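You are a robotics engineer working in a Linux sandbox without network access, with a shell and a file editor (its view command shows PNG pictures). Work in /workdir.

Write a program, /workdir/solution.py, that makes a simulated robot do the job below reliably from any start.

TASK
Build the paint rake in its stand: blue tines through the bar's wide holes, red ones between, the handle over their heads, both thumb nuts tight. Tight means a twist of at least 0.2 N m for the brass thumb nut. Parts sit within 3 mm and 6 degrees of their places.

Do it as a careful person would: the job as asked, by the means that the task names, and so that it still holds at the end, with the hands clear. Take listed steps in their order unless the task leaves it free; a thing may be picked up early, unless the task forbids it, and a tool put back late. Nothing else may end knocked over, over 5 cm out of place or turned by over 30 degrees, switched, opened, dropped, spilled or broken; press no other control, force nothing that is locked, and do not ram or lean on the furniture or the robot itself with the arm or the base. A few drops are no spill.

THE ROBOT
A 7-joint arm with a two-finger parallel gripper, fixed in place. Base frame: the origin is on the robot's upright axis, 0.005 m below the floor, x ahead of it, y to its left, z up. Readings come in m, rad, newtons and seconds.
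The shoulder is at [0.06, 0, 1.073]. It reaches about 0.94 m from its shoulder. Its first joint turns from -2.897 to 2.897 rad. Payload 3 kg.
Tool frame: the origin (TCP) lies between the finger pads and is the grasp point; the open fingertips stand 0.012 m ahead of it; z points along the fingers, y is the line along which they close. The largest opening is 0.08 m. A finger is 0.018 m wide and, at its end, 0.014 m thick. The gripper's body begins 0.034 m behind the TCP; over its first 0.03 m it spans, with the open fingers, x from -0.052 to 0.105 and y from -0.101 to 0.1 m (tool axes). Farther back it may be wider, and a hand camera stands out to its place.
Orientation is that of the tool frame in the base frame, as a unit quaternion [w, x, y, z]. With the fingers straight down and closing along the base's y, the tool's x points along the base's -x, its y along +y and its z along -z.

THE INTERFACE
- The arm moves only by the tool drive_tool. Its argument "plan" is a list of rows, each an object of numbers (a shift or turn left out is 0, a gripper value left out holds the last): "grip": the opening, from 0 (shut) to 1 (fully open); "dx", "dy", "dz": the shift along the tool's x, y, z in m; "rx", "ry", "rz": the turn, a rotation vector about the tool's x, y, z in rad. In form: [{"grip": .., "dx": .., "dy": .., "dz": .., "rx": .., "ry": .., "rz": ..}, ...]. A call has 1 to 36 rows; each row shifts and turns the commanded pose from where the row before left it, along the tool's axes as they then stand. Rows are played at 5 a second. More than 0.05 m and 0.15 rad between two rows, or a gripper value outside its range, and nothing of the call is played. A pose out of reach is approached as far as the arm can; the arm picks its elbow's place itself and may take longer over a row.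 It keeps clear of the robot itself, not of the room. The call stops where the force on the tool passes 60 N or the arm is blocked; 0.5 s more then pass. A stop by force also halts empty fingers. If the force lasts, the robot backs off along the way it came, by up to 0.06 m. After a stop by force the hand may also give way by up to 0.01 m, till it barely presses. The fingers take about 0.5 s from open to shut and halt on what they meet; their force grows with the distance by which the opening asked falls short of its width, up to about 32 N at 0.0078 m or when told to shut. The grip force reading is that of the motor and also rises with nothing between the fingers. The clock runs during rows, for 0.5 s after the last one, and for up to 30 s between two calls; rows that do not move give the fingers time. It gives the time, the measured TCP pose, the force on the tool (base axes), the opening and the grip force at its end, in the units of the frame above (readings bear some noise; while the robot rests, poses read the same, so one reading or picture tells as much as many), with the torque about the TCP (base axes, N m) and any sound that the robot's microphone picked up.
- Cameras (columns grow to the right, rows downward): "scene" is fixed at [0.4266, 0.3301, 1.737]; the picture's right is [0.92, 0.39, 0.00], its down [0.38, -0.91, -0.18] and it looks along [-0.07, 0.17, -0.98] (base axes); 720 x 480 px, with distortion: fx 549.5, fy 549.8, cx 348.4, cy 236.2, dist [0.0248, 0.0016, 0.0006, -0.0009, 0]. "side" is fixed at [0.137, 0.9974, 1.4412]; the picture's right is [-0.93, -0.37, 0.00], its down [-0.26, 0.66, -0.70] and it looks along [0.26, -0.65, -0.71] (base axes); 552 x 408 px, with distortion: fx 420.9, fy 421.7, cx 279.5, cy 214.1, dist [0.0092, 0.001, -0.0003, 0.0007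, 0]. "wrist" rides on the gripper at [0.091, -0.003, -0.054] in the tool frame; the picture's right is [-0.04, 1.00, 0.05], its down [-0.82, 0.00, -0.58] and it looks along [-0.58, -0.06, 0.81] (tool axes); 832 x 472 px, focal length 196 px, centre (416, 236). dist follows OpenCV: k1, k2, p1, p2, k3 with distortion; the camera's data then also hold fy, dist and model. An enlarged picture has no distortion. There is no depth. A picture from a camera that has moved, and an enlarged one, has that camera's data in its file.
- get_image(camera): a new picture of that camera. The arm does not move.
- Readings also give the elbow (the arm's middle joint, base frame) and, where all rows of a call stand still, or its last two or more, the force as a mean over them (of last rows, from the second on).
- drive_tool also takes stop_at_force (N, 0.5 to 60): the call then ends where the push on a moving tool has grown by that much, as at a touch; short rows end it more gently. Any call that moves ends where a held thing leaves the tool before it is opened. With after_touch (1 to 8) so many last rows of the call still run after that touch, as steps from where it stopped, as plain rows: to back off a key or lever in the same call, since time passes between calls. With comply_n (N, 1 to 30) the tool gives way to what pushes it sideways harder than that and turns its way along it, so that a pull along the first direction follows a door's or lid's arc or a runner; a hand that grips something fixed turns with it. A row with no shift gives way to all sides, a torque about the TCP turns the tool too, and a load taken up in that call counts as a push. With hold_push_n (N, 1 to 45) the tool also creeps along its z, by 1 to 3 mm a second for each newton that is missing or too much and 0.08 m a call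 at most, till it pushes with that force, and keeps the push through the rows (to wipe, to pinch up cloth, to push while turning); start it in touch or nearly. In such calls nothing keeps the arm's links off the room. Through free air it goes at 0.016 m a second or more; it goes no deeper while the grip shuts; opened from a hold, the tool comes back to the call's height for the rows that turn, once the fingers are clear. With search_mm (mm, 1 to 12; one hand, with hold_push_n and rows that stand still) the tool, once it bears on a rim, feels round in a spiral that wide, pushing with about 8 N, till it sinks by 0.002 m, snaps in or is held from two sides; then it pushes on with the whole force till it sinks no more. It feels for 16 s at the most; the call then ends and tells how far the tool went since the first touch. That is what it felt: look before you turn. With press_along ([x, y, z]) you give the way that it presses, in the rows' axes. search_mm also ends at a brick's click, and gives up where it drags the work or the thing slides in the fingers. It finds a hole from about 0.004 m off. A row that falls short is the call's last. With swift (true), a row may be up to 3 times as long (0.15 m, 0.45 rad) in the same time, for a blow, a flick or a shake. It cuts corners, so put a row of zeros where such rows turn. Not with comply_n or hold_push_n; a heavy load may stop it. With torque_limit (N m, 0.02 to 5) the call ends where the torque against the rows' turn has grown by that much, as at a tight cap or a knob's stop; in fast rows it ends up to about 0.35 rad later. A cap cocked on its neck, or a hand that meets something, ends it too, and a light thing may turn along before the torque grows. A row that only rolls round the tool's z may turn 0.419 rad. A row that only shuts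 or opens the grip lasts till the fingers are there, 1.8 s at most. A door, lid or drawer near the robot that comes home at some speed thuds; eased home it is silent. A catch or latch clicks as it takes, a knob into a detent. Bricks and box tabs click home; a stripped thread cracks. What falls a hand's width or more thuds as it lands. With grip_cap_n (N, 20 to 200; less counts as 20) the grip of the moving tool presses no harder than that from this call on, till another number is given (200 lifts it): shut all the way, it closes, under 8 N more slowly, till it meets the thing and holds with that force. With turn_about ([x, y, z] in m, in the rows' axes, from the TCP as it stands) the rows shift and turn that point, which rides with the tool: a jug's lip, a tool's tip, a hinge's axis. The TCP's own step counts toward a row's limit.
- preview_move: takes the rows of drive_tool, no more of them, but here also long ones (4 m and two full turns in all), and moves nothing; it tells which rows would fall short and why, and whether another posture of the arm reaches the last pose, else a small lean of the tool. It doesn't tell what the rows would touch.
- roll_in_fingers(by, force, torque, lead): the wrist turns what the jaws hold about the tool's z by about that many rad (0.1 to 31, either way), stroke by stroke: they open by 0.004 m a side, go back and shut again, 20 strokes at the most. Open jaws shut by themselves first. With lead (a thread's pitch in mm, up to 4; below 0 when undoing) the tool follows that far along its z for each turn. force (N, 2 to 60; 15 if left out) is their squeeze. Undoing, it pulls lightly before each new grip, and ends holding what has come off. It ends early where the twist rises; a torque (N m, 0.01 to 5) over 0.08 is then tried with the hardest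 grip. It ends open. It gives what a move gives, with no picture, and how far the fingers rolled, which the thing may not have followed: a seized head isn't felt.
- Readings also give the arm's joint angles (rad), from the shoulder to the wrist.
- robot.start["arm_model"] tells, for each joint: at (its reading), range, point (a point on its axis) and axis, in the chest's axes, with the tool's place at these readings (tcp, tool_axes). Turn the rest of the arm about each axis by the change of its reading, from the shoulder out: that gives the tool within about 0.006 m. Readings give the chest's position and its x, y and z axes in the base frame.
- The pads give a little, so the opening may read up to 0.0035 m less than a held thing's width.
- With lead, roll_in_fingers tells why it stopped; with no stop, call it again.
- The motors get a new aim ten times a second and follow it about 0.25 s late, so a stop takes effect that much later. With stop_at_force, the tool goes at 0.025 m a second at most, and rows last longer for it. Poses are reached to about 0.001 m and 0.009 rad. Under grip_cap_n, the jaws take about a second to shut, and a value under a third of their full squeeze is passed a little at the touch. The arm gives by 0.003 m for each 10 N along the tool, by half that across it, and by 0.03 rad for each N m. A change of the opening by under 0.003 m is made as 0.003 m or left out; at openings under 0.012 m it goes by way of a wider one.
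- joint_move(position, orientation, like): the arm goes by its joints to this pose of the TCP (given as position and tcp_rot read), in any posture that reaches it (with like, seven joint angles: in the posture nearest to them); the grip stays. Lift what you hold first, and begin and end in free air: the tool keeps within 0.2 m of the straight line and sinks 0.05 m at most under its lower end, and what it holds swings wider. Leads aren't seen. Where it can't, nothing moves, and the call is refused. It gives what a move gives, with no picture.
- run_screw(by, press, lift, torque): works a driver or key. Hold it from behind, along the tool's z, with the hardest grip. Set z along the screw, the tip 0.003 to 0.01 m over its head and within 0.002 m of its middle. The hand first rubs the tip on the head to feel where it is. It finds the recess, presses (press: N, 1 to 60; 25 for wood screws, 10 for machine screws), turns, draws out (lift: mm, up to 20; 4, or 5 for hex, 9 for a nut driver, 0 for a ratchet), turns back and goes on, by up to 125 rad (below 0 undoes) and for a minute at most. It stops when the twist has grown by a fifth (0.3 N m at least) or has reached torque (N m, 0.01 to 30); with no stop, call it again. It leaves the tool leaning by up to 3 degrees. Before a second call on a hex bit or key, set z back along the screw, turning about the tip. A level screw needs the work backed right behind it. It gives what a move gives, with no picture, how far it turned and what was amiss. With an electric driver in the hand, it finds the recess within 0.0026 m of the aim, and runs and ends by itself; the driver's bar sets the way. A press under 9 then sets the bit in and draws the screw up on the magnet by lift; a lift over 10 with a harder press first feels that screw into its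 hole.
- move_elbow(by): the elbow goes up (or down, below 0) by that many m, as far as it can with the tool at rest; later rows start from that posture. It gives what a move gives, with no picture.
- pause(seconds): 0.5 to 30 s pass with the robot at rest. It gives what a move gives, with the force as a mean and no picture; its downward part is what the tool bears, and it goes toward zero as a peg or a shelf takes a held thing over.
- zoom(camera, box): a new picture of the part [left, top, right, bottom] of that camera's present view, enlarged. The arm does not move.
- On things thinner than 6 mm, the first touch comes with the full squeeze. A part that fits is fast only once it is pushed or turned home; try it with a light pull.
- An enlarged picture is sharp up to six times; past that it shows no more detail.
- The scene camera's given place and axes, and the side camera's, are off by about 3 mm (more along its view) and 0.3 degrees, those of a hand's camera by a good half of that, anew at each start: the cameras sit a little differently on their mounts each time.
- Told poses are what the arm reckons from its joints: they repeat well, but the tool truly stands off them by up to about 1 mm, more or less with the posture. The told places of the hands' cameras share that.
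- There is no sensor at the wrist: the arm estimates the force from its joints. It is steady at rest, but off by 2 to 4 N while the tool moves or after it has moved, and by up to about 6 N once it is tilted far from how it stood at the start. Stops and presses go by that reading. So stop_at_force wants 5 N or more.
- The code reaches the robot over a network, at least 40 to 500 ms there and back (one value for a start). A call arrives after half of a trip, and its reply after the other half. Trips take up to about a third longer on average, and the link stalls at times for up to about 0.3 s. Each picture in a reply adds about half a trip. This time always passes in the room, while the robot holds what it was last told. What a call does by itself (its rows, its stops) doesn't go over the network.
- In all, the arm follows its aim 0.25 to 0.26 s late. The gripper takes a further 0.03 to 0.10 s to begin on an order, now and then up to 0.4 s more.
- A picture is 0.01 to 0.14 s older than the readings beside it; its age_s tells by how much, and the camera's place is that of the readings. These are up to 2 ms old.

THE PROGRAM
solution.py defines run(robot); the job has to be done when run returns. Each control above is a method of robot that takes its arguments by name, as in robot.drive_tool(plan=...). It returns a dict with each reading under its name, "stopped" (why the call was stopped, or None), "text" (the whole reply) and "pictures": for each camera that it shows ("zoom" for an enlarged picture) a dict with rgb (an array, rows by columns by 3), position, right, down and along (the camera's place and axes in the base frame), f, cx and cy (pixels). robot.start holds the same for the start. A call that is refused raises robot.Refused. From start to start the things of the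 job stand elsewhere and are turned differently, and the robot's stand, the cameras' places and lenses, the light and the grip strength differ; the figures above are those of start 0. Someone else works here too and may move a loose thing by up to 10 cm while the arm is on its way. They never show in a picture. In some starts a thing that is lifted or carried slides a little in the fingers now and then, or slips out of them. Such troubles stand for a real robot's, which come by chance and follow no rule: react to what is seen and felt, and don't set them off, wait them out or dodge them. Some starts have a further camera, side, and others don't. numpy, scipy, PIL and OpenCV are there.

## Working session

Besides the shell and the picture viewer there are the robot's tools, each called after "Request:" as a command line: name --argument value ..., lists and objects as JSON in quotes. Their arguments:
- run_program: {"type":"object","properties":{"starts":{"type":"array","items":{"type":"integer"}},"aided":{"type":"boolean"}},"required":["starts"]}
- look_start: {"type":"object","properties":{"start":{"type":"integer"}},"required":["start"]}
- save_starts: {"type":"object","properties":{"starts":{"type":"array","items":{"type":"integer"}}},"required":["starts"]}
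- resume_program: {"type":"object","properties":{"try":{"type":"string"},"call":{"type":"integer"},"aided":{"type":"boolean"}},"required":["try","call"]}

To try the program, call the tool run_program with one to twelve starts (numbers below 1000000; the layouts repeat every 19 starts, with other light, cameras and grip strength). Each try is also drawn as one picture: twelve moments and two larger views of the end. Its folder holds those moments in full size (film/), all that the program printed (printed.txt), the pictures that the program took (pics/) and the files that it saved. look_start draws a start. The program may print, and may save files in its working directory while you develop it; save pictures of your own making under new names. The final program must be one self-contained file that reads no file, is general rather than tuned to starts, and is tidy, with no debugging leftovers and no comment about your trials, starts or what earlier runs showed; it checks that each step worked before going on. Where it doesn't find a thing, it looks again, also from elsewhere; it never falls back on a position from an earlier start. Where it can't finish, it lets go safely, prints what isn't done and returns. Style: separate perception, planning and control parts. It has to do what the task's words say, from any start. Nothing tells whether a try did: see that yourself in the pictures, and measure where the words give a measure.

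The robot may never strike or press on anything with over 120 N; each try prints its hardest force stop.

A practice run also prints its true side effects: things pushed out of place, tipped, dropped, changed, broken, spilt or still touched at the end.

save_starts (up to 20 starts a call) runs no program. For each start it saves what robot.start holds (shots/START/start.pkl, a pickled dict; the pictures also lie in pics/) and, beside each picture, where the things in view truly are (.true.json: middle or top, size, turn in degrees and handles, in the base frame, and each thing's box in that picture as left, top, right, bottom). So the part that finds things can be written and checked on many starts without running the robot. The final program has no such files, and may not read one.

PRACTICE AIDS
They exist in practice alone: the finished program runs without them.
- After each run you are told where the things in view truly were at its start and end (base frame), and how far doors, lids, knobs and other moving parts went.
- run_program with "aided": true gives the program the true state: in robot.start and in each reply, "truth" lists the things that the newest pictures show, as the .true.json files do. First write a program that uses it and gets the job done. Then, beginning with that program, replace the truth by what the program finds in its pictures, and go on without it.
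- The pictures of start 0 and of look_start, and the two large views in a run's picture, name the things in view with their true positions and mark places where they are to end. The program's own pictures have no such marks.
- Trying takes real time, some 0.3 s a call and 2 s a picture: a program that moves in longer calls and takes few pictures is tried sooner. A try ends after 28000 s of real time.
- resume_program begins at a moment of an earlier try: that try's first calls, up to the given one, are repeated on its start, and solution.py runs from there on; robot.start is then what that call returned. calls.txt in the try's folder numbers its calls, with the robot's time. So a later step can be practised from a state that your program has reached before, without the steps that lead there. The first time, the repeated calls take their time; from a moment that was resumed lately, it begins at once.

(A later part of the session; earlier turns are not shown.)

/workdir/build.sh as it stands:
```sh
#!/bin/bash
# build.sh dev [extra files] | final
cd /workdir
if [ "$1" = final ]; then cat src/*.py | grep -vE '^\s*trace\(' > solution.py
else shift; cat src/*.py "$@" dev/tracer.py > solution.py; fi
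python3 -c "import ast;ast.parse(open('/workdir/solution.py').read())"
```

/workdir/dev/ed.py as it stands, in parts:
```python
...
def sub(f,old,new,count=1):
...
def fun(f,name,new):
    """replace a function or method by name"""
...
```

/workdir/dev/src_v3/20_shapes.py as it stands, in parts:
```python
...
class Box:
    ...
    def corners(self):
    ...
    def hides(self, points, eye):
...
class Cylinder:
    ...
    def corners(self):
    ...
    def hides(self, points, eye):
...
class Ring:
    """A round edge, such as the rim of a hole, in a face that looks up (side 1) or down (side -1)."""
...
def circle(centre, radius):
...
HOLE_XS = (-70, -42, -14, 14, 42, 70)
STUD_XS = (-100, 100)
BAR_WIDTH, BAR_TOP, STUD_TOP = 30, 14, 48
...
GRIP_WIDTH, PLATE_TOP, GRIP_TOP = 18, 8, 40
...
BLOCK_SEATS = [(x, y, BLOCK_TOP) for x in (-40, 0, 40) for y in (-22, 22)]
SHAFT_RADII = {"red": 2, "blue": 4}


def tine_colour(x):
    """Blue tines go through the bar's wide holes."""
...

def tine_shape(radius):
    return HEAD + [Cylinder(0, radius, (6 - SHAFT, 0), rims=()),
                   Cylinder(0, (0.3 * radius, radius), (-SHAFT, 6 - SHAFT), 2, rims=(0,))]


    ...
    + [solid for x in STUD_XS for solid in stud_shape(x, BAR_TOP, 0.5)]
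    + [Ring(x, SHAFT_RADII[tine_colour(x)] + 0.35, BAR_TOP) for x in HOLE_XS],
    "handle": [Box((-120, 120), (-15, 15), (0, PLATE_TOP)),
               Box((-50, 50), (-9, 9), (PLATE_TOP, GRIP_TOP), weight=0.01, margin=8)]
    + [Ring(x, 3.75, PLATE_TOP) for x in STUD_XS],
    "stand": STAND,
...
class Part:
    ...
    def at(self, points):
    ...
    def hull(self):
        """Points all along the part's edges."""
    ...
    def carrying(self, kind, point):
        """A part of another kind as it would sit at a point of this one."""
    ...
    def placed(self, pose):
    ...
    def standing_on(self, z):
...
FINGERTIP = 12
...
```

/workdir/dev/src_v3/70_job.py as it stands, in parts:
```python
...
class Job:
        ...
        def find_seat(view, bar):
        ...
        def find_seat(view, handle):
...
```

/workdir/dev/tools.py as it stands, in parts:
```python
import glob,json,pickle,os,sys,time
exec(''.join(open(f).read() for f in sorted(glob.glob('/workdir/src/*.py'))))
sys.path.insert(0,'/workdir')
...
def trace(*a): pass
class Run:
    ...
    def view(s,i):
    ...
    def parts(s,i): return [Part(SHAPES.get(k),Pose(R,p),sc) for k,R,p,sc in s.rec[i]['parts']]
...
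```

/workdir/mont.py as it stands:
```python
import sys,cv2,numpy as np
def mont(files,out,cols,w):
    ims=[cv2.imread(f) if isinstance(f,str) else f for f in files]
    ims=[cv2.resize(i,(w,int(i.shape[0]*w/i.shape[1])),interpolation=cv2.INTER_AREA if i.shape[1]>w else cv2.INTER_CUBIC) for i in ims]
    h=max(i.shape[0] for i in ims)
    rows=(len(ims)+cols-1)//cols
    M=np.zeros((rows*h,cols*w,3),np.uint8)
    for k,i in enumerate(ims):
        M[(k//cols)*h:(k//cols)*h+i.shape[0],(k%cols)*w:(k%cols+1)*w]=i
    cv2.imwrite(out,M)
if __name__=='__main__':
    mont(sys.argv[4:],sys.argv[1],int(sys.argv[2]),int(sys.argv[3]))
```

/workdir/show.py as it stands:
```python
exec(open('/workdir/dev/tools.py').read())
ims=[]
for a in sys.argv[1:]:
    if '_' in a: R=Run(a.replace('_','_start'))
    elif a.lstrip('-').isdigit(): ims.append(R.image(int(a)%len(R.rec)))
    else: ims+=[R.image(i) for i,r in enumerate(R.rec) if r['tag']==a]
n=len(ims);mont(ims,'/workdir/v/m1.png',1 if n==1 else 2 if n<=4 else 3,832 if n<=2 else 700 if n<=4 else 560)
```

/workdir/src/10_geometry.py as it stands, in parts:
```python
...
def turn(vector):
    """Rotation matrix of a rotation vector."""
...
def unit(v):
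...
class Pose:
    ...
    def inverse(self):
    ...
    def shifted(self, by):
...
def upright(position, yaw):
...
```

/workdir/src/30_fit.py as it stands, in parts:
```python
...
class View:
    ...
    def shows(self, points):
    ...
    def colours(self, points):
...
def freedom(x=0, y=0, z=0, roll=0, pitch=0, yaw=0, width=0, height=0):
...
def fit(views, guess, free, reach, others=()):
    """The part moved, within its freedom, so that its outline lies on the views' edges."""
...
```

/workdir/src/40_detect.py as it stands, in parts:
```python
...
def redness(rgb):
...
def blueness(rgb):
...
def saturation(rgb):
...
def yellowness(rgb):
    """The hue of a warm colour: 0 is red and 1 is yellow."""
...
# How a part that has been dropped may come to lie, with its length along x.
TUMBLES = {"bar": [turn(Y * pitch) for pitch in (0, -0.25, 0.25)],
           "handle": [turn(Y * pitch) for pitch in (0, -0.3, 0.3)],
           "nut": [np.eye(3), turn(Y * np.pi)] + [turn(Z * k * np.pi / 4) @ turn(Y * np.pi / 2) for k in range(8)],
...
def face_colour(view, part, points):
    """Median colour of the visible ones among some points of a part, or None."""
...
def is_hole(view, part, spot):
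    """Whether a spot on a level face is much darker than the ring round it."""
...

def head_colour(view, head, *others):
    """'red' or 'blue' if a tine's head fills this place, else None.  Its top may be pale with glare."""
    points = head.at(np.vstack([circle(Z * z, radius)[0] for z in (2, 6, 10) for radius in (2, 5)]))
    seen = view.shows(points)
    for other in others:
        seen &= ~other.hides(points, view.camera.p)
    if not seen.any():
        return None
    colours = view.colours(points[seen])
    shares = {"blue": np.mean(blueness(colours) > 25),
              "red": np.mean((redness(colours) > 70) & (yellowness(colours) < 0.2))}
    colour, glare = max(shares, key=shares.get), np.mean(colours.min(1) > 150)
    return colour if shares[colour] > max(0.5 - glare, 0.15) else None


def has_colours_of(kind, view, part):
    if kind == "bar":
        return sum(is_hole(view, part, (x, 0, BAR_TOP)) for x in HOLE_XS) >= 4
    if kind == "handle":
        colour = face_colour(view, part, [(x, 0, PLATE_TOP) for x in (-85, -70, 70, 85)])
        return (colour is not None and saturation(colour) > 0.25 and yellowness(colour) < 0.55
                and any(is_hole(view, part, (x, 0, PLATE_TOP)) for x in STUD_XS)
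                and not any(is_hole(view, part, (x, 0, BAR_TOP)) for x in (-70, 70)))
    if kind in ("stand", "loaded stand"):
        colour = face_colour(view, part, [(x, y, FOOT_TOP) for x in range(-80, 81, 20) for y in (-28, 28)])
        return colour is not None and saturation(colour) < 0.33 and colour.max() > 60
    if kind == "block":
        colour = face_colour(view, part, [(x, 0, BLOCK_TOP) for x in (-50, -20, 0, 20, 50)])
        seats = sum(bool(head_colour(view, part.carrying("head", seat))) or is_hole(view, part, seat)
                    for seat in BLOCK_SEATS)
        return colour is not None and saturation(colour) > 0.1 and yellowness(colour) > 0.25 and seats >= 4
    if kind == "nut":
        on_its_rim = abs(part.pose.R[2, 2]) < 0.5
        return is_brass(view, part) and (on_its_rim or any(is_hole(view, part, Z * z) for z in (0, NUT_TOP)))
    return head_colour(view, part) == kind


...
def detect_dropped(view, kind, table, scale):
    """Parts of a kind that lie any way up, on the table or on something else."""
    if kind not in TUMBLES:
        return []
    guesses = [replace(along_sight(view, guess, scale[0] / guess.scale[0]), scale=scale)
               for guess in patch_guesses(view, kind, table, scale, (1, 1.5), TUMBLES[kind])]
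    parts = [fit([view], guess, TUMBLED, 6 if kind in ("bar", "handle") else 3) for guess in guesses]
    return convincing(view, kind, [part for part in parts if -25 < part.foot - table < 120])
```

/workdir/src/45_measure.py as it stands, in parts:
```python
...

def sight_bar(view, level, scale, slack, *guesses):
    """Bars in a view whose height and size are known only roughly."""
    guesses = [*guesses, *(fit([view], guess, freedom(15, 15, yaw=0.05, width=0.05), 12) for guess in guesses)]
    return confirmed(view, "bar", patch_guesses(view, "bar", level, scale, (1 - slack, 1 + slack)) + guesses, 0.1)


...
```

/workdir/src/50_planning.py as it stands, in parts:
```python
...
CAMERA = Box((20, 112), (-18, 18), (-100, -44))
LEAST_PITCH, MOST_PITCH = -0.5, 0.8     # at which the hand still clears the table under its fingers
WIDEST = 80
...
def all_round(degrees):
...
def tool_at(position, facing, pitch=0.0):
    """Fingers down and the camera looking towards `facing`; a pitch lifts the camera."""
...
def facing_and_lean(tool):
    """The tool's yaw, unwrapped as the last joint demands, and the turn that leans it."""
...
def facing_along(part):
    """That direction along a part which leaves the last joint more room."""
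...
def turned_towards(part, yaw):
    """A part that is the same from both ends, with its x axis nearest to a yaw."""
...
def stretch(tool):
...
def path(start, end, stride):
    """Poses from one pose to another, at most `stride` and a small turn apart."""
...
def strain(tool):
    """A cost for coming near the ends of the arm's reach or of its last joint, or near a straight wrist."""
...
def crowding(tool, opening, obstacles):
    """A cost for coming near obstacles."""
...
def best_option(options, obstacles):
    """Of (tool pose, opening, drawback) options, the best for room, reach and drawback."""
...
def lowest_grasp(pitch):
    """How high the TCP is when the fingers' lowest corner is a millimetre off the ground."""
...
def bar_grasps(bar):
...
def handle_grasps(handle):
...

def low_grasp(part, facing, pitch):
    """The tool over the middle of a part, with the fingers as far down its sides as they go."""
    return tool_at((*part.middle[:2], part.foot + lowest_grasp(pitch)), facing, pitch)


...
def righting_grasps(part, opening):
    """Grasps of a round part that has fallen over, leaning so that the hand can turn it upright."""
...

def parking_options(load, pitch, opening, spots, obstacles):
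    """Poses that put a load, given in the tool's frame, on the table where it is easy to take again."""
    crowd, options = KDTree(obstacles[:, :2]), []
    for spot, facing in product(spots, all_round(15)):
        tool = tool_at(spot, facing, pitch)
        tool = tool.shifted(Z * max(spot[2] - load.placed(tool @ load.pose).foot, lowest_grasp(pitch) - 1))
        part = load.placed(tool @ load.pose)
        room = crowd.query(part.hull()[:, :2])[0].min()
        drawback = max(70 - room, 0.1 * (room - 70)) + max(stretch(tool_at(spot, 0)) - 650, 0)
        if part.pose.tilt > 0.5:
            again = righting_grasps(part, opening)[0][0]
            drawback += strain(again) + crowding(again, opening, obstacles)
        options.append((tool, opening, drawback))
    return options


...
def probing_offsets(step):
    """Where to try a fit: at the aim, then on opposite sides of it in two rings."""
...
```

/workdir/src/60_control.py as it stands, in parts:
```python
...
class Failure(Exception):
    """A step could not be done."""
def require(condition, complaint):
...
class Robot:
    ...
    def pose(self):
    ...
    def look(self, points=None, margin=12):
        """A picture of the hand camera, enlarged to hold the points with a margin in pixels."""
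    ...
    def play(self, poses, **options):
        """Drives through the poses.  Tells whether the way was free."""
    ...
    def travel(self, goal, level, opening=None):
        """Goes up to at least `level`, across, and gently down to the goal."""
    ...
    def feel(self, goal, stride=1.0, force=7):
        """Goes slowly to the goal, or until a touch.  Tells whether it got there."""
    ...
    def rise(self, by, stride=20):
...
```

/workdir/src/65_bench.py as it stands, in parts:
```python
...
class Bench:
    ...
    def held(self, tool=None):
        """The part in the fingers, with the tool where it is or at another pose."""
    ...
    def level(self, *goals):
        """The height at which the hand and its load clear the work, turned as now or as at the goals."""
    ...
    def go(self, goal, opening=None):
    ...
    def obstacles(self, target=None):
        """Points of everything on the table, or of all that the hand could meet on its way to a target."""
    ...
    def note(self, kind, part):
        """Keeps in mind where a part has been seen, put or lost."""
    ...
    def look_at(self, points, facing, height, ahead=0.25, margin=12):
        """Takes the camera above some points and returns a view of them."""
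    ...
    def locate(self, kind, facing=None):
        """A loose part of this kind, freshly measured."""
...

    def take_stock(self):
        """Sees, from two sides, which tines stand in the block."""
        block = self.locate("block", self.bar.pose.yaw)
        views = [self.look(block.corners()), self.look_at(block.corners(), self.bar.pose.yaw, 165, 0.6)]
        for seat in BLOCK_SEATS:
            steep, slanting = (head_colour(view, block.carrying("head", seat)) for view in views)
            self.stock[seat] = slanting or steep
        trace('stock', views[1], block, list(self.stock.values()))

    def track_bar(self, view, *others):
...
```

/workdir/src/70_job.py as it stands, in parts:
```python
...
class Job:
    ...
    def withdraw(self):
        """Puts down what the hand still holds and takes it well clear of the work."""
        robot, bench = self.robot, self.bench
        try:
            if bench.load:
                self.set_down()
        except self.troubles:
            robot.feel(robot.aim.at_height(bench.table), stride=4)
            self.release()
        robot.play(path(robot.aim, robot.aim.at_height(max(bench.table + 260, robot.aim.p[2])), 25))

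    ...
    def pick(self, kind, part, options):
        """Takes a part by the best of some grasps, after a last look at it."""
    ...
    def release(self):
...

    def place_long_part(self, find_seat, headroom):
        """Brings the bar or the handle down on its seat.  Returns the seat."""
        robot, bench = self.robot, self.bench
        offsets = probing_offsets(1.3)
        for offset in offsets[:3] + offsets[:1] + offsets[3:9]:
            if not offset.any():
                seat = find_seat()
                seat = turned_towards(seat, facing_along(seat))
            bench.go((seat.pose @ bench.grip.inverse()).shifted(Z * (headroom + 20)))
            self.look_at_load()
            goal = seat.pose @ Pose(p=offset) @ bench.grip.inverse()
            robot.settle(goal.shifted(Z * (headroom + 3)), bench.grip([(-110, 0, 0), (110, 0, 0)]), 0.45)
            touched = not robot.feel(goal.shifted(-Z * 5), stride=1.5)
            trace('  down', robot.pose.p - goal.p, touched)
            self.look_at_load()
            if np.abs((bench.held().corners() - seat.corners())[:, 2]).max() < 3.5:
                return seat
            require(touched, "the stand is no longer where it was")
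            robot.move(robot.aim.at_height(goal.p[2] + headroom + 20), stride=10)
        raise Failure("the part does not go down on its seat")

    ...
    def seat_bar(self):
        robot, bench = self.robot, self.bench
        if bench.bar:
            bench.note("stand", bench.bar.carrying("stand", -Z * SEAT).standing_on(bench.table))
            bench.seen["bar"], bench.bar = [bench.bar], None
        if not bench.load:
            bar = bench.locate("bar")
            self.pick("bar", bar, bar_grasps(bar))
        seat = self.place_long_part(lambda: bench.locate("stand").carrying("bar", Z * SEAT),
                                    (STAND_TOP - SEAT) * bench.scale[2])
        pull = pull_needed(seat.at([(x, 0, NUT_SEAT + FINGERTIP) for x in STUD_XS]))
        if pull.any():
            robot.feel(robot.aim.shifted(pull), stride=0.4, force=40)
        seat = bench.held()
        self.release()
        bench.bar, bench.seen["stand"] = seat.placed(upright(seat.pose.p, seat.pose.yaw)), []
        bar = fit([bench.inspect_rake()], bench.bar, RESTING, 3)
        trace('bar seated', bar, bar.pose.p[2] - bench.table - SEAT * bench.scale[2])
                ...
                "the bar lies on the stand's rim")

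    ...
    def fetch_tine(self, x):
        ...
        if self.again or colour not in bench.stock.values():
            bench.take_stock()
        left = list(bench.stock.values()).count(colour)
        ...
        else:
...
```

```bash
cd /workdir && cat > /tmp/t.py <<'E'
exec(open('dev/tools.py').read())
def sh(v,h):
    P=h.at(np.vstack([circle(Z*z,r)[0] for z in (2,6,10) for r in (2,5)]));c=v.colours(P[v.shows(P)])
    return c
for d in sorted(glob.glob('runs/019*')+glob.glob('runs/020*')):
    R=Run(d[5:]);B=[];Rr=[]
    for i,r in enumerate(R.rec):
        if r['tag'] in('last look','head') and r['parts'][0][0]=='head' and np.mean(r['dots'][0][:,2])>0.55:
            v=R.view(i);p=R.parts(i)[0];c=sh(v,p)
            if np.median(blueness(c))>-20: B.append((round(float(np.mean(blueness(c)>25)),2),int(np.median(blueness(c))),np.median(c,0).astype(int).tolist()))
            else: Rr.append((round(float(np.mean((redness(c)>70)&(yellowness(c)<.2))),2),int(np.median(redness(c))),np.median(c,0).astype(int).tolist()))
    print(d[5:],min(B),min(Rr))
R=Run('020_start13');v=R.view(44);b=R.parts(44)[0]
for s in BLOCK_SEATS:
    c=sh(v,b.carrying('head',s));print(np.median(c,0),np.percentile(redness(c),[10,50,80,90]),np.percentile(yellowness(c),[10,50,90]))
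E
python3 /tmp/t.py
```

```text
019_start10 (0.69, 112, [39, 58, 89]) (1.0, 167, [141, 30, 36])
019_start11 (0.7, 118, [47, 70, 112]) (1.0, 162, [154, 34, 34])
019_start12 (0.31, -10, [111, 112, 123]) (0.99, 126, [146, 44, 34])
019_start7 (0.83, 94, [49, 64, 91]) (0.83, 109, [105, 37, 24])
020_start13 (1.0, 120, [49, 73, 118]) (1.0, 138, [159, 48, 39])
020_start14 (1.0, 123, [52, 72, 133]) (0.0, 32, [117, 99, 125])
020_start16 (0.67, 121, [56, 78, 122]) (1.0, 130, [118, 37, 31])
020_start17 (0.81, 119, [53, 75, 125]) (1.0, 150, [149, 45, 47])
020_start18 (0.27, -10, [93, 91, 97]) (1.0, 136, [99, 28, 33])
020_start19 (0.99, 106, [39, 57, 90]) (0.0, -6, [102, 95, 113])
020_start20 (0.83, 118, [40, 65, 106]) (1.0, 151, [140, 40, 41])
020_start22 (0.76, 115, [54, 75, 117]) (1.0, 157, [147, 41, 44])
[249.71 188.94 174.51] [36.84 42.17 54.53 79.96] [0.11 0.2  0.22]
[178.7  131.33  83.23] [-7.33 -0.59  4.6   8.05] [0.46 0.5  0.54]
[152.58 110.29  66.59] [-5.76  0.32  4.1   5.58] [0.48 0.5  0.52]
[78.48 55.44 32.14] [-5.72  1.2   6.41 10.2 ] [0.45 0.49 0.52]
[ 72.38 102.96 167.58] [-90.47 -78.87 -43.87 -20.14] [-67.26 -64.34 -30.87]
[207.83 159.65 109.25] [-4.4  -0.46  3.04  4.71] [0.48 0.5  0.52]
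```

```bash
cd /workdir && cat > /tmp/e.py <<'E'
exec(open('/workdir/dev/ed.py').read())
fun('40','head_colour','''
def head_colour(view, head, *others):
    """'red' or 'blue' if a tine's head fills this place, else None.  If its outline fits, it may be pale with glare."""
    points = head.at(np.vstack([circle(Z * z, radius)[0] for z in (2, 6, 10) for radius in (2, 5)]))
    seen = view.shows(points)
    for other in others:
        seen &= ~other.hides(points, view.camera.p)
    if not seen.any():
        return None
    colours = view.colours(points[seen])
    if np.mean(blueness(colours) > 25) > 0.4:
        return "blue"
    if np.mean((redness(colours) > 70) & (yellowness(colours) < 0.2)) > 0.4:
        return "red"
    if head.support > 0.7:
        return "red" if np.median(blueness(colours)) < -45 else "blue"
    return None
''')
sub('45','''def sight_bar''','''def tine_in_block(views, block, seat):
    """The colour of the tine in a seat of the block, or None."""
    heads = [fit([view], block.carrying("head", seat), freedom(1, 1, 0.5), 2) for view in views]
    return next(filter(None, map(head_colour, views, heads)), None)


def sight_bar''')
fun('65','take_stock','''
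    def take_stock(self):
        """Sees, from two places, which tines stand in the block."""
        block = self.locate("block", self.bar.pose.yaw)
        steep = self.look(block.corners())
        slanting = self.look_at(block.corners(), self.bar.pose.yaw, 165, 0.6)
        self.stock = {seat: tine_in_block([slanting, steep], block, seat) for seat in BLOCK_SEATS}
        trace('stock', slanting, block, list(self.stock.values()))
''')
E
python3 /tmp/e.py && ./build.sh dev && python3 dev/undef.py; cat > /tmp/t.py <<'E'
exec(open('dev/tools.py').read())
import collections
for d in sorted(glob.glob('runs/018*')+glob.glob('runs/019*')+glob.glob('runs/020*')):
    R=Run(d[5:]);out=[];c=collections.Counter();em=[0]
    for i,r in enumerate(R.rec):
        if r['tag']=='stock' and len(out)<5:
            v=R.view(i);b=R.parts(i)[0];out.append(''.join((tine_in_block([v],b,s) or '-')[0] for s in BLOCK_SEATS))
            em+=[fit([v], b.carrying("head", s), freedom(1, 1, 0.5), 2).support for s,k in zip(BLOCK_SEATS,out[-1]) if k=='-']
        if r['tag'] in('last look','head') and r['parts'][0][0]=='head':
            v=R.view(i);p=replace(R.parts(i)[0],support=np.mean(r['dots'][0][:,2]));c[(r['tag'][0],p.support>0.55,head_colour(v,p))]+=1
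    print(d[5:],out,'%.2f'%max(em),{''.join(str(a)[0] for a in k):v for k,v in c.items()})
E
python3 /tmp/t.py
```

```text
018_start6 ['rrrbbr', 'rrr-br', 'r-r-br', '--r-br', '--r-br'] 0.22 {'lTb': 1, 'hFN': 70, 'hTb': 1, 'lTr': 2, 'hTr': 1}
018_start7 [] 0.00 {}
018_start8 ['rrrbbr', 'rrrbbr', 'r-r-br', 'r-r-br', 'r-r-br'] 0.32 {'lTb': 2, 'hFN': 60, 'hTb': 1, 'lTr': 1}
018_start9 ['rrrbbr', 'rrrbbr', 'rrr-br', 'r-r-br', '--r-b-'] 0.14 {'lTb': 2, 'hFN': 40, 'hTb': 1, 'lTr': 5, 'hTr': 3}
019_start10 ['rrrbbr'] 0.00 {'lTb': 2, 'hTb': 2, 'lTr': 4, 'hTr': 4}
019_start11 ['rrrbbr'] 0.00 {'lTb': 2, 'hTb': 2, 'lTr': 4, 'hTr': 4}
019_start12 ['rrrbbr'] 0.00 {'lTb': 2, 'hTb': 2, 'lTr': 4, 'hTr': 4}
019_start7 ['rrrbbr'] 0.00 {'lTb': 2, 'hTb': 2, 'lTr': 4, 'hTr': 4}
020_start13 ['rrrbbr', 'r---b-', 'r---b-', 'r---b-', 'r---b-'] 0.39 {'lTb': 1, 'hTb': 1, 'lTr': 3, 'hTr': 3, 'hFN': 50}
020_start14 ['rrrbbr'] 0.00 {'lTb': 2, 'hTb': 2, 'lTr': 4, 'hTr': 4}
020_start16 ['rrrbbr'] 0.00 {'lTb': 2, 'hTb': 2, 'lTr': 4, 'hTr': 4}
020_start17 ['rrrbbr'] 0.00 {'lTb': 2, 'hTb': 2, 'lTr': 4, 'hTr': 4}
020_start18 ['rrrbbr'] 0.00 {'lTb': 2, 'hTb': 2, 'lTr': 4, 'hTr': 4}
020_start19 ['rrrbbr'] 0.00 {'lTb': 2, 'hTb': 2, 'lTr': 4, 'hTr': 4}
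020_start20 ['rrrbbr'] 0.00 {'lTb': 2, 'hTb': 2, 'lTr': 4, 'hTr': 4}
020_start22 ['rrrbbr'] 0.00 {'lTb': 2, 'hTb': 2, 'lTr': 4, 'hTr': 4}
```

Request:
run_program --starts '[13,17,19,34,21,23]' --aided true

```text
start 13: the program ran to its end; ended at 702 s after 483 calls; force stops 0; side effects: none; picture: runs/021_start13/film.png
truly, at the start (base frame, m): grey rake stand middle [0.345, 0.649, 0.716], turned -45.0 degrees; rake bar middle [0.278, 0.558, 0.709], turned -27.0 degrees; broad blue tine middle [0.123, 0.717, 0.717], turned -37.0 degrees; fine red tine middle [0.097, 0.742, 0.717], turned 85.0 degrees; fine red tine middle [0.148, 0.691, 0.717], turned -116.0 degrees; fine red tine middle [0.151, 0.745, 0.717], turned -32.0 degrees; fine red tine middle [0.176, 0.72, 0.717], turned 80.0 degrees; broad blue tine middle [0.125, 0.771, 0.717], turned -173.0 degrees; rake handle middle [0.498, 0.458, 0.705], turned -31.0 degrees; brass thumb nut middle [0.533, 0.601, 0.695], turned -49.0 degrees; brass thumb nut middle [0.481, 0.554, 0.695], turned -84.0 degrees
truly, at the end (base frame, m): grey rake stand middle [0.345, 0.649, 0.716], turned -46.0 degrees; rake bar middle [0.345, 0.649, 0.755], turned -46.0 degrees; broad blue tine middle [0.301, 0.695, 0.733], turned -35.0 degrees; fine red tine middle [0.355, 0.64, 0.733], turned 12.0 degrees; fine red tine middle [0.319, 0.676, 0.733], turned -48.0 degrees; fine red tine middle [0.372, 0.622, 0.733], turned -34.0 degrees; fine red tine middle [0.336, 0.658, 0.733], turned 80.0 degrees; broad blue tine middle [0.389, 0.604, 0.733], turned -172.0 degrees; rake handle middle [0.346, 0.649, 0.774], turned -46.0 degrees; brass thumb nut middle [0.282, 0.714, 0.77], turned 128.0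 degrees; brass thumb nut middle [0.408, 0.584, 0.769], turned 166.0 degrees; white-tipped stir stick middle [0.519, 0.759, 0.756], turned -167.0 degrees; white paint cup middle [0.536, 0.763, 0.736], turned -7.0 degrees; rubber dabber middle [0.355, 0.861, 0.728], turned -33.0 degrees; tine block middle [0.136, 0.731, 0.71], turned -45.0 degrees; teaspoon middle [0.252, 0.919, 0.698], turned -29.0 degrees
The nuts held twists of 0.43 and 0.36 N m.
The rake is built and both nuts are tight.

start 17: the program ran to its end; ended at 626 s after 418 calls; force stops 0; side effects: none; picture: runs/021_start17/film.png
truly, at the start (base frame, m): grey rake stand middle [0.572, 0.514, 0.829], turned -36.0 degrees; rake bar middle [0.39, 0.499, 0.821], turned -43.0 degrees; broad blue tine middle [0.344, 0.657, 0.831], turned 156.0 degrees; fine red tine middle [0.319, 0.69, 0.831], turned -171.0 degrees; fine red tine middle [0.368, 0.623, 0.831], turned -139.0 degrees; fine red tine middle [0.381, 0.684, 0.831], turned 129.0 degrees; fine red tine middle [0.405, 0.65, 0.831], turned -137.0 degrees; broad blue tine middle [0.356, 0.717, 0.831], turned -30.0 degrees; rake handle middle [0.69, 0.227, 0.817], turned -30.0 degrees; brass thumb nut middle [0.733, 0.382, 0.803], turned 108.0 degrees; brass thumb nut middle [0.685, 0.354, 0.803], turned -67.0 degrees; tine block middle [0.362, 0.67, 0.822], turned -54.0 degrees; rubber dabber middle [0.573, 0.662, 0.836], turned -49.0 degrees; teaspoon middle [0.477, 0.758, 0.807], turned -45.0 degrees; white-tipped stir stick middle [0.719, 0.559, 0.865], turned 157.0 degrees
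truly, at the end (base frame, m): grey rake stand middle [0.572, 0.514, 0.829], turned -36.0 degrees; rake bar middle [0.572, 0.514, 0.877], turned -37.0 degrees; broad blue tine middle [0.513, 0.557, 0.85], turned 132.0 degrees; fine red tine middle [0.583, 0.505, 0.85], turned 159.0 degrees; fine red tine middle [0.537, 0.54, 0.85], turned 178.0 degrees; fine red tine middle [0.607, 0.488, 0.85], turned 130.0 degrees; fine red tine middle [0.561, 0.523, 0.85], turned -115.0 degrees; broad blue tine middle [0.63, 0.471, 0.85], turned -28.0 degrees; rake handle middle [0.573, 0.514, 0.9], turned -37.0 degrees; brass thumb nut middle [0.489, 0.576, 0.895], turned -67.0 degrees; brass thumb nut middle [0.655, 0.452, 0.894], turned 27.0 degrees; white-tipped stir stick middle [0.719, 0.559, 0.865], turned 157.0 degrees; white paint cup middle [0.736, 0.552, 0.844], turned -43.0 degrees; rubber dabber middle [0.573, 0.662, 0.836], turned -49.0 degrees; plastic paint spreader middle [0.64, 0.728, 0.804], turned -47.0 degrees; tall clear cup middle [0.826, 0.63, 0.855], turned -99.0 degrees
The nuts held twists of 0.68 and 0.55 N m.
The rake is built and both nuts are tight.

start 19: the program ran to its end; ended at 720 s after 471 calls; force stops 0; side effects: none; picture: runs/021_start19/film.png
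truly, at the start (base frame, m): grey rake stand middle [0.459, 0.591, 0.756], turned -28.0 degrees; rake bar middle [0.61, 0.335, 0.748], turned 145.0 degrees; broad blue tine middle [0.248, 0.681, 0.757], turned -91.0 degrees; fine red tine middle [0.224, 0.708, 0.757], turned 120.0 degrees; fine red tine middle [0.272, 0.655, 0.757], turned -164.0 degrees; fine red tine middle [0.277, 0.708, 0.757], turned 4.0 degrees; fine red tine middle [0.301, 0.682, 0.757], turned 27.0 degrees; broad blue tine middle [0.253, 0.735, 0.757], turned 152.0 degrees; rake handle middle [0.342, 0.478, 0.745], turned -34.0 degrees; brass thumb nut middle [0.67, 0.47, 0.733], turned -23.0 degrees; brass thumb nut middle [0.619, 0.545, 0.733], turned 6.0 degrees; tine block middle [0.263, 0.695, 0.749], turned -47.0 degrees
truly, at the end (base frame, m): grey rake stand middle [0.461, 0.593, 0.756], turned -31.0 degrees; rake bar middle [0.461, 0.593, 0.799], turned 149.0 degrees; broad blue tine middle [0.407, 0.625, 0.775], turned -89.0 degrees; fine red tine middle [0.472, 0.586, 0.775], turned 47.0 degrees; fine red tine middle [0.428, 0.612, 0.775], turned 115.0 degrees; fine red tine middle [0.493, 0.573, 0.775], turned 28.0 degrees; fine red tine middle [0.45, 0.599, 0.775], turned 50.0 degrees; broad blue tine middle [0.515, 0.56, 0.775], turned -154.0 degrees; rake handle middle [0.461, 0.593, 0.819], turned -31.0 degrees; brass thumb nut middle [0.384, 0.639, 0.815], turned -152.0 degrees; brass thumb nut middle [0.538, 0.546, 0.814], turned 71.0 degrees; white-tipped stir stick middle [0.687, 0.638, 0.792], turned 179.0 degrees; rubber dabber middle [0.528, 0.783, 0.764], turned 2.0 degrees; teaspoon middle [0.402, 0.77, 0.736], turned 6.0 degrees; tall clear cup middle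 [0.65, 0.754, 0.775], turned -80.0 degrees; white paint cup middle [0.705, 0.637, 0.772], turned -21.0 degrees
The nuts held twists of 0.38 and 0.54 N m.
The rake is built and both nuts are tight.

start 34: the program ran to its end; ended at 766 s after 484 calls; force stops 0; side effects: none; picture: runs/021_start34/film.png
truly, at the start (base frame, m): grey rake stand middle [0.6, 0.527, 0.749], turned -14.0 degrees; rake bar middle [0.446, 0.485, 0.741], turned -33.0 degrees; broad blue tine middle [0.379, 0.667, 0.751], turned 47.0 degrees; fine red tine middle [0.35, 0.695, 0.751], turned 27.0 degrees; fine red tine middle [0.408, 0.638, 0.751], turned -63.0 degrees; fine red tine middle [0.411, 0.699, 0.751], turned -59.0 degrees; fine red tine middle [0.44, 0.67, 0.751], turned 15.0 degrees; broad blue tine middle [0.382, 0.727, 0.751], turned -121.0 degrees; rake handle middle [0.731, 0.286, 0.738], turned -29.0 degrees; brass thumb nut middle [0.794, 0.453, 0.725], turned -9.0 degrees; brass thumb nut middle [0.826, 0.403, 0.725], turned -177.0 degrees; tine block middle [0.395, 0.683, 0.742], turned -45.0 degrees
truly, at the end (base frame, m): grey rake stand middle [0.596, 0.521, 0.749], turned -15.0 degrees; rake bar middle [0.596, 0.521, 0.793], turned -16.0 degrees; broad blue tine middle [0.527, 0.54, 0.769], turned 37.0 degrees; fine red tine middle [0.582, 0.525, 0.769], turned -3.0 degrees; fine red tine middle [0.555, 0.533, 0.769], turned -94.0 degrees; fine red tine middle [0.637, 0.51, 0.768], turned -49.0 degrees; fine red tine middle [0.61, 0.518, 0.769], turned 24.0 degrees; broad blue tine middle [0.665, 0.503, 0.768], turned -121.0 degrees; rake handle middle [0.597, 0.522, 0.813], turned -16.0 degrees; brass thumb nut middle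 [0.694, 0.494, 0.809], turned -122.0 degrees; brass thumb nut middle [0.498, 0.549, 0.809], turned 133.0 degrees; white-tipped stir stick middle [0.764, 0.594, 0.785], turned 157.0 degrees; rubber dabber middle [0.545, 0.665, 0.757], turned -73.0 degrees; white paint cup middle [0.78, 0.587, 0.765], turned -43.0 degrees; plastic paint spreader middle [0.628, 0.696, 0.726], turned -71.0 degrees; fork middle [0.544, 0.773, 0.731], turned -73.0 degrees
The nuts held twists of 0.67 and 0.39 N m.
The rake is built and both nuts are tight.

start 21: the program ran to its end; ended at 787 s after 460 calls; force stops 0; side effects: none; picture: runs/021_start21/film.png
truly, at the start (base frame, m): grey rake stand middle [0.388, 0.603, 0.749], turned -34.0 degrees; rake bar middle [0.343, 0.526, 0.742], turned -33.0 degrees; broad blue tine middle [0.181, 0.726, 0.751], turned -104.0 degrees; fine red tine middle [0.145, 0.734, 0.751], turned 125.0 degrees; fine red tine middle [0.218, 0.719, 0.751], turned 169.0 degrees; fine red tine middle [0.189, 0.766, 0.751], turned -108.0 degrees; fine red tine middle [0.226, 0.759, 0.751], turned 77.0 degrees; broad blue tine middle [0.153, 0.773, 0.751], turned -86.0 degrees; rake handle middle [0.57, 0.372, 0.738], turned -29.0 degrees; brass thumb nut middle [0.644, 0.558, 0.727], turned 21.0 degrees; brass thumb nut middle [0.6, 0.433, 0.727], turned 29.0 degrees; tine block middle [0.185, 0.746, 0.743], turned -11.0 degrees
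truly, at the end (base frame, m): grey rake stand middle [0.388, 0.604, 0.749], turned -34.0 degrees; rake bar middle [0.389, 0.603, 0.791], turned -35.0 degrees; broad blue tine middle [0.335, 0.641, 0.768], turned -86.0 degrees; fine red tine middle [0.378, 0.61, 0.768], turned 178.0 degrees; fine red tine middle [0.357, 0.625, 0.768], turned -151.0 degrees; fine red tine middle [0.421, 0.582, 0.768], turned -117.0 degrees; fine red tine middle [0.4, 0.595, 0.768], turned 66.0 degrees; broad blue tine middle [0.442, 0.567, 0.768], turned -87.0 degrees; rake handle middle [0.389, 0.604, 0.811], turned -35.0 degrees; brass thumb nut middle [0.313, 0.656, 0.807], turned -136.0 degrees; brass thumb nut middle [0.465, 0.551, 0.806], turned -31.0 degrees; white-tipped stir stick middle [0.56, 0.661, 0.786], turned 152.0 degrees; white paint cup middle [0.576, 0.653, 0.767], turned -48.0 degrees; rubber dabber middle [0.415, 0.818, 0.76], turned -29.0 degrees; tall clear cup middle [0.585, 0.807, 0.771], turned -88.0 degrees; tine block middle [0.185, 0.747, 0.743], turned -11.0 degrees
the handle: the part is no longer where it was
The nuts held twists of 0.60 and 0.47 N m.
The rake is built and both nuts are tight.

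start 23: the program ran to its end; ended at 338 s after 178 calls; force stops 0; side effects: rake bar was dropped, not set down; picture: runs/021_start23/film.png
truly, at the start (base frame, m): grey rake stand middle [0.381, 0.692, 0.774], turned -32.0 degrees; rake bar middle [0.303, 0.554, 0.767], turned -31.0 degrees; broad blue tine middle [0.145, 0.715, 0.776], turned 72.0 degrees; fine red tine middle [0.117, 0.741, 0.776], turned 106.0 degrees; fine red tine middle [0.174, 0.69, 0.776], turned 47.0 degrees; fine red tine middle [0.174, 0.747, 0.776], turned -151.0 degrees; fine red tine middle [0.202, 0.721, 0.776], turned -151.0 degrees; broad blue tine middle [0.145, 0.772, 0.776], turned 82.0 degrees; rake handle middle [0.574, 0.404, 0.763], turned -37.0 degrees; brass thumb nut middle [0.543, 0.609, 0.75], turned -33.0 degrees; brass thumb nut middle [0.62, 0.516, 0.75], turned -53.0 degrees
truly, at the end (base frame, m): grey rake stand middle [0.381, 0.692, 0.774], turned -32.0 degrees; rake bar middle [0.273, 0.511, 0.753], turned -27.0 degrees; broad blue tine middle [0.145, 0.715, 0.776], turned 72.0 degrees; fine red tine middle [0.117, 0.741, 0.776], turned 106.0 degrees; fine red tine middle [0.174, 0.69, 0.776], turned 47.0 degrees; fine red tine middle [0.174, 0.747, 0.776], turned -151.0 degrees; fine red tine middle [0.202, 0.721, 0.776], turned -151.0 degrees; broad blue tine middle [0.145, 0.772, 0.776], turned 82.0 degrees; rake handle middle [0.574, 0.404, 0.763], turned -37.0 degrees; brass thumb nut middle [0.543, 0.609, 0.75], turned -33.0 degrees; brass thumb nut middle [0.62, 0.516, 0.75], turned -53.0 degrees; tine block middle [0.16, 0.731, 0.768], turned -42.0 degrees
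the bar in the stand: a move was cut short (stopped in row 6: the held thing left the tool; the commanded pose is now the measured one)
the bar in the stand: the bar was not found
the bar in the stand: the bar was not found
the bar in the stand: the bar was not found
the bar in the stand: the bar was not found
the bar in the stand: the bar was not found
Not done: the bar in the stand, tine 1 (blue), tine 2 (red), tine 3 (red), tine 4 (red), tine 5 (red), tine 6 (blue), the handle, the first nut, the second nut, tightening the nuts, the last check
```

```bash
cd /workdir && awk '/STEP the bar/,/AGAIN/' runs/021_start23/log.txt | grep -v moved | cut -c1-220 | head -30; python3 show.py 021_23 17 18 19 20
```

```text
STEP the bar in the stand at call 27 real 32 cpu 7
  #28 drive 6  t 46.50 [320.7 585.4 907.6] F [1.1, 1.9, 0.3] Mz -0.01 open 79.90 0.00 q [ 0.08  1.86 -0.05  0.81  0.16]
inspect bar [pic 14 rec 13] <bar [303.34 554.71 742.74] yaw 149.18 tilt 0.0 sup 0.99>
      option <[303.32 554.68 756.46] [173.53 -47.83   0.  ]> 44.78 stretch 529.16 room 45.89 cost 2.65
  #30 drive 14  t 51.00 [303.1 554.7 880. ] F [-0.2, 2.1, 0.7] Mz -0.03 open 45.10 0.10 q [ 0.34  2.   -0.21  0.72 -1.31]
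  #31 drive 10 {'stop_at_force': 15} t 55.60 [303.2 555.  785.3] F [0.2, 1.6, 3.9] Mz 0.15 open 45.10 0.00 q [ 0.27  1.97 -0.32  0.56 -1.24]
  last look [pic 15 rec 14] <bar [303.26 554.94 742.65] yaw 149.17 tilt 0.0 sup 0.98> [-0.07  0.26 -0.32]
  #33 drive 8 {'stop_at_force': 8} t 58.60 [303.5 555.4 757. ] F [1.6, 1.1, 2.6] Mz 0.13 open 45.10 0.00 q [ 0.25  1.95 -0.34  0.52 -1.22]
  #34 drive 1  t 59.80 [303.4 555.3 757.1] F [2.1, 1.8, 2.5] Mz 0.12 open 28.10 67.60 q [ 0.25  1.95 -0.34  0.52 -1.22]
  truth ('rake bar', (0.303, 0.555, 0.767), -31.0, 0)
  #35 drive 17  t 61.80 [313.7 573.  886.4] F [0.2, 1.4, 0.0] Mz 0.09 open 0.00 50.80 q [ 0.3   1.92 -0.2   0.77 -1.14] STOP stopped in row 6: the held thing left the tool
  truth ('rake bar', (0.273, 0.511, 0.753), -27.0, 110)
TROUBLE the bar in the stand a move was cut short (stopped in row 6: the held thing left the tool; the commanded pose is now the measured one)
  #36 drive 6  t 63.90 [313.8 573.  886.1] F [-0.1, 1.3, -0.3] Mz 0.11 open 0.00 51.10 q [ 0.3   1.92 -0.2   0.77 -1.14]
  #37 drive 1  t 64.90 [313.8 573.  886.1] F [-0.1, 1.4, -0.2] Mz 0.11 open 0.00 50.80 q [ 0.3   1.92 -0.2   0.77 -1.14]
AGAIN the bar in the stand at call 37 real 43 cpu 7
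```

View /workdir/v/m1.png

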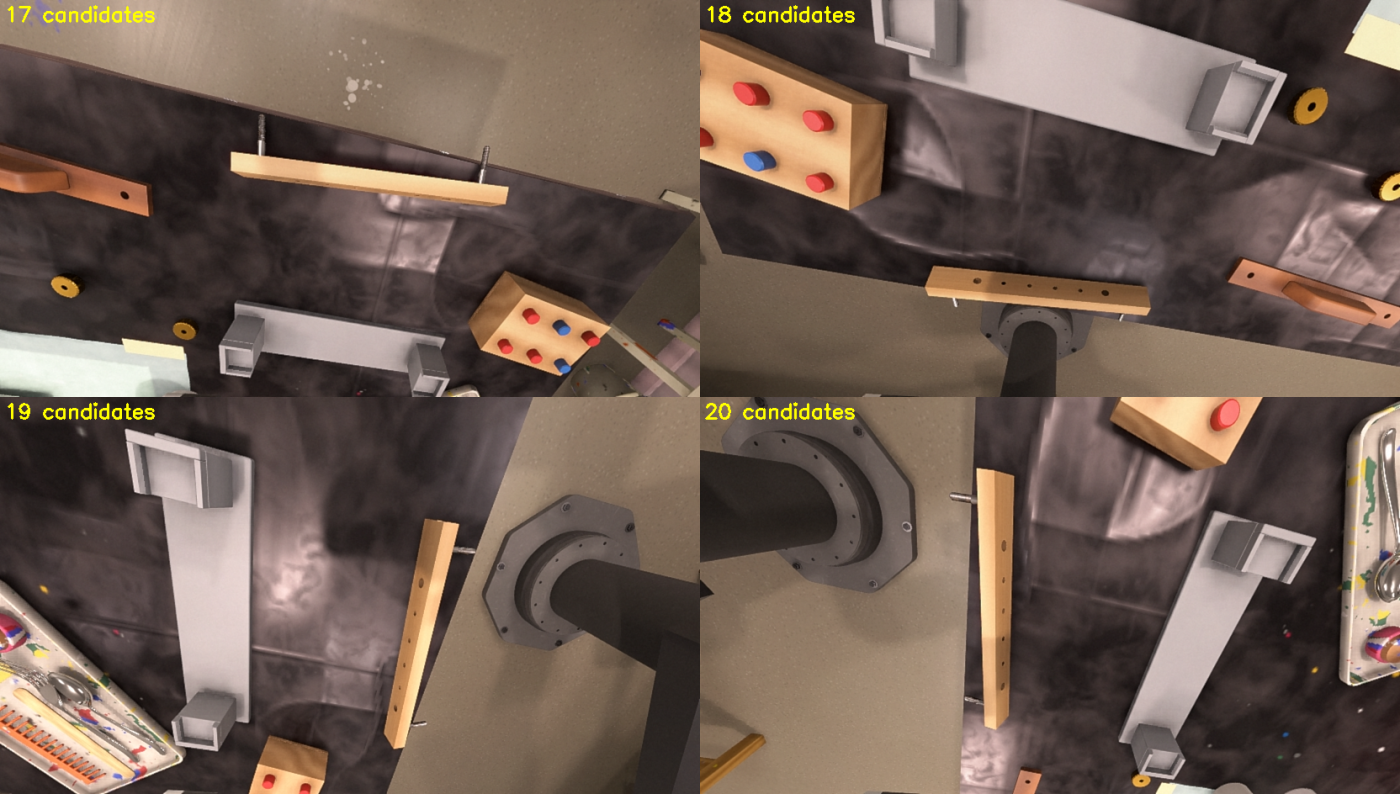

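```bash
cd /workdir && cat > /tmp/e.py <<'E'
exec(open('/workdir/dev/ed.py').read())
sub('20','''    + [Ring(x, SHAFT_RADII[tine_colour(x)] + 0.35, BAR_TOP) for x in HOLE_XS],''','''    + [rim for x in HOLE_XS for rim in hole_shape(x, SHAFT_RADII[tine_colour(x)] + 0.35, BAR_TOP)],''')
sub('20','''    + [Ring(x, 3.75, PLATE_TOP) for x in STUD_XS],''','''    + [rim for x in STUD_XS for rim in hole_shape(x, 3.75, PLATE_TOP)],''')
sub('20','''def tine_shape''','''def hole_shape(x, radius, top):
    return [Ring(x, radius, top), Ring(x, radius, 0, side=-1)]


def tine_shape''')
sub('20','''SHAFT_RADII = {"red": 2, "blue": 4}
''','''SHAFT_RADII = {"red": 2, "blue": 4}
PLATES = {"bar": BAR_TOP, "handle": PLATE_TOP}      # the long parts and their thickness
''')
import glob
for p in glob.glob('/workdir/src/*.py'):
    s=open(p).read();open(p,'w').write(s.replace('kind in ("bar", "handle")','kind in PLATES'))
sub('40','''{"bar": [turn(Y * pitch) for pitch in (0, -0.25, 0.25)],
           "handle": [turn(Y * pitch) for pitch in (0, -0.3, 0.3)],''','''{**{kind: [turn(Y * pitch) @ turn(X * roll) for pitch in (0, -0.28, 0.28) for roll in (0, -1.8, 1.8, np.pi)]
              for kind in PLATES},''')
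sub('40','''        return sum(is_hole(view, part, (x, 0, BAR_TOP)) for x in HOLE_XS) >= 4
    if kind == "handle":
        colour = face_colour(view, part, [(x, 0, PLATE_TOP) for x in (-85, -70, 70, 85)])
        return (colour is not None and saturation(colour) > 0.25 and yellowness(colour) < 0.55
                and any(is_hole(view, part, (x, 0, PLATE_TOP)) for x in STUD_XS)
                and not any(is_hole(view, part, (x, 0, BAR_TOP)) for x in (-70, 70)))''','''        return sum(is_hole(view, part, spot) for spot in product(HOLE_XS, [0], (0, BAR_TOP))) >= 4
    if kind == "handle":
        colour = face_colour(view, part, list(product((-85, -70, 70, 85), [0], (0, PLATE_TOP))))
        return (colour is not None and saturation(colour) > 0.25 and yellowness(colour) < 0.55
                and any(is_hole(view, part, spot) for spot in product(STUD_XS, [0], (0, PLATE_TOP)))
                and not any(is_hole(view, part, spot) for spot in product((-70, 70), [0], (0, BAR_TOP))))''')
sub('50','''def low_grasp(''','''def quarter_turns(part):
    """By how many quarter turns a long part has rolled over."""
    return round(np.arctan2(part.pose.R[2, 1], part.pose.R[2, 2]) / (np.pi / 2))


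def edge_grasps(kind, part):
    """Shallow grasps of the upper edge of a long part that has rolled over."""
    roll = turn(-X * quarter_turns(part) * np.pi / 2)
    half = np.array([0, BAR_WIDTH, PLATES[kind]]) * part.scale / 2
    top = half * (Z + roll[:, 2])
    return [(part.pose @ Pose(roll, top) @ tool_at((x * part.scale[0], 0, FINGERTIP - 9), facing),
             2 * abs(half @ roll[:, 1]) + 14, abs(x) / 5)
            for x, facing in product((0, -28, 28, -56, 56) if kind == "bar" else (-66, 66), (0, np.pi))]


def low_grasp(''')
fun('50','parking_options','''
def parking_options(load, attitude, opening, spots, obstacles):
    """Poses that put a load on the table where it is easy to take again.

    The load is given in the tool's frame, and `attitude` turns the tool from upright.
    """
    crowd, options = KDTree(obstacles[:, :2]), []
    is_round = np.ptp(load.corners(), axis=0).max() < WIDEST
    for spot, facing in product(spots, all_round(15)):
        tool = tool_at(spot, facing) @ Pose(attitude)
        hang = tool.p[2] - load.placed(tool @ load.pose).foot
        tool = tool.shifted(Z * max(hang, lowest_grasp(np.arcsin(tool.R[2, 0])) - 1))
        part = load.placed(tool @ load.pose)
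        room = crowd.query(part.hull()[:, :2])[0].min()
        drawback = max(70 - room, 0.1 * (room - 70), 20 * (25 - room)) + max(stretch(tool_at(spot, 0)) - 650, 0)
        if is_round and part.pose.tilt > 0.5:
            again = righting_grasps(part, opening)[0][0]
            drawback += strain(again) + crowding(again, opening, obstacles)
        options.append((tool, opening, drawback))
    return options
''')
fun('70','set_down','''
    def lower_load(self, attitude):
        """Lowers what the hand holds on to a free place of the table, well within reach."""
        robot, bench = self.robot, self.bench
        require(bench.spots, "no free place is known")
        options = parking_options(bench.held(Pose()), attitude, robot.opening + 12, bench.spots, bench.obstacles())
        facing = facing_and_lean(robot.aim)[0]
        goal, _ = best_option([(tool, opening, drawback + abs(facing_and_lean(tool)[0] - facing))
                               for tool, opening, drawback in options], bench.obstacles())
        bench.go(goal.shifted(Z * 14))
        robot.feel(goal.shifted(-Z * 1.5), stride=2)
        require(robot.holds, "the part slipped out of the fingers")
        bench.note(bench.load, bench.held().standing_on(bench.table))

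    def set_down(self, pitch=None):
        """Puts down what the hand holds, with the tool pitched as now or as told."""
        robot = self.robot
        pitch = np.arcsin(robot.aim.R[2, 0]) if pitch is None else pitch
        self.lower_load(turn(Y * np.clip(pitch, LEAST_PITCH, MOST_PITCH)))
        self.release()
        robot.play([robot.aim] * 4)
        robot.rise(30, stride=10)

    def tip_over(self):
        """Leans a long part on its edge and pushes it over, towards upright."""
        robot, bench = self.robot, self.bench
        self.lower_load(turn(X * np.copysign(MOST_LEAN, -bench.grip.R[1, 2])))
        robot.grip, bench.load = robot.opening + 7, None
        robot.play(path(robot.aim, robot.aim.shifted(Z - 28 * unit(robot.aim.R[:, 2] * [1, 1, 0])), 2))
        robot.rise(50, stride=10)

    def fetch_long_part(self, kind):
        """Takes the bar or the handle, after righting it if it has rolled over."""
        for _ in range(4):
            part = self.bench.locate(kind)
            if not quarter_turns(part):
                self.pick(kind, part, bar_grasps(part) if kind == "bar" else handle_grasps(part))
                return
            self.pick(kind, part, edge_grasps(kind, part))
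            self.tip_over()
        raise Failure(f"the {kind} cannot be set upright")
''')
sub('50','''LEAST_PITCH, MOST_PITCH = -0.5, 0.8     # at''','''LEAST_PITCH, MOST_PITCH, MOST_LEAN = -0.5, 0.8, 0.56    # at''')
sub('70','''    def place_long_part(self, find_seat, headroom):
        """Brings the bar or the handle down on its seat.  Returns the seat."""''','''    def place_long_part(self, kind, find_seat, headroom):
        """Fetches the bar or the handle and brings it down on its seat.  Returns the seat."""''')
sub('70','''        offsets = probing_offsets(1.3)
        for offset in offsets[:3] + offsets[:1] + offsets[3:9]:
            if not offset.any():
                seat = find_seat()
                seat = turned_towards(seat, facing_along(seat))
            bench.go((seat.pose @ bench.grip.inverse()).shifted(Z * (headroom + 20)))
''','''        seat, offsets = find_seat(), probing_offsets(1.3)
        if not bench.load:
            self.fetch_long_part(kind)
        for count, offset in enumerate(offsets[:3] + offsets[:1] + offsets[3:9]):
            seat = find_seat() if count == 3 else seat
            seat = turned_towards(seat, facing_along(seat))
            above = (seat.pose @ bench.grip.inverse()).shifted(Z * (headroom + 15))
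            robot.travel(above, bench.level(above) if self.again or count == 3 else above.p[2])
''')
sub('70','''        if not bench.load:
            bar = bench.locate("bar")
            self.pick("bar", bar, bar_grasps(bar))
        seat = self.place_long_part(lambda''','''        seat = self.place_long_part("bar", lambda''')
sub('70','''        if not bench.load:
            handle = bench.locate("handle")
            self.pick("handle", handle, handle_grasps(handle))
        self.place_long_part(''','''        self.place_long_part("handle", ''')
sub('70','goal.p[2] + headroom + 20','goal.p[2] + headroom + 15')
E
python3 /tmp/e.py && ./build.sh dev && python3 dev/undef.py; cat > /tmp/t.py <<'E'
exec(open('dev/tools.py').read())
R=Run('021_start23');b=R.parts(13)[0]
for i,r in enumerate(R.rec[:34]):
    if r['tag']=='candidates':
        v=R.view(i);t=time.time();P=detect_dropped(v,'bar',b.pose.p[2],b.scale)
        print(i,'%.1fs'%(time.time()-t),[(p.middle,round(np.degrees(p.pose.tilt)),round(p.support,2),round(p.foot-b.pose.p[2],1)) for p in P])
E
python3 /tmp/t.py
```

```text
15 0.4s []
17 2.4s []
18 2.7s []
19 1.2s []
20 2.0s []
21 1.5s []
22 0.9s []
23 1.3s []
24 1.4s []
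25 1.1s []
26 1.8s []
27 2.4s []
28 1.0s []
29 1.5s []
30 2.9s []
31 1.0s []
32 1.8s []
33 1.5s []
```

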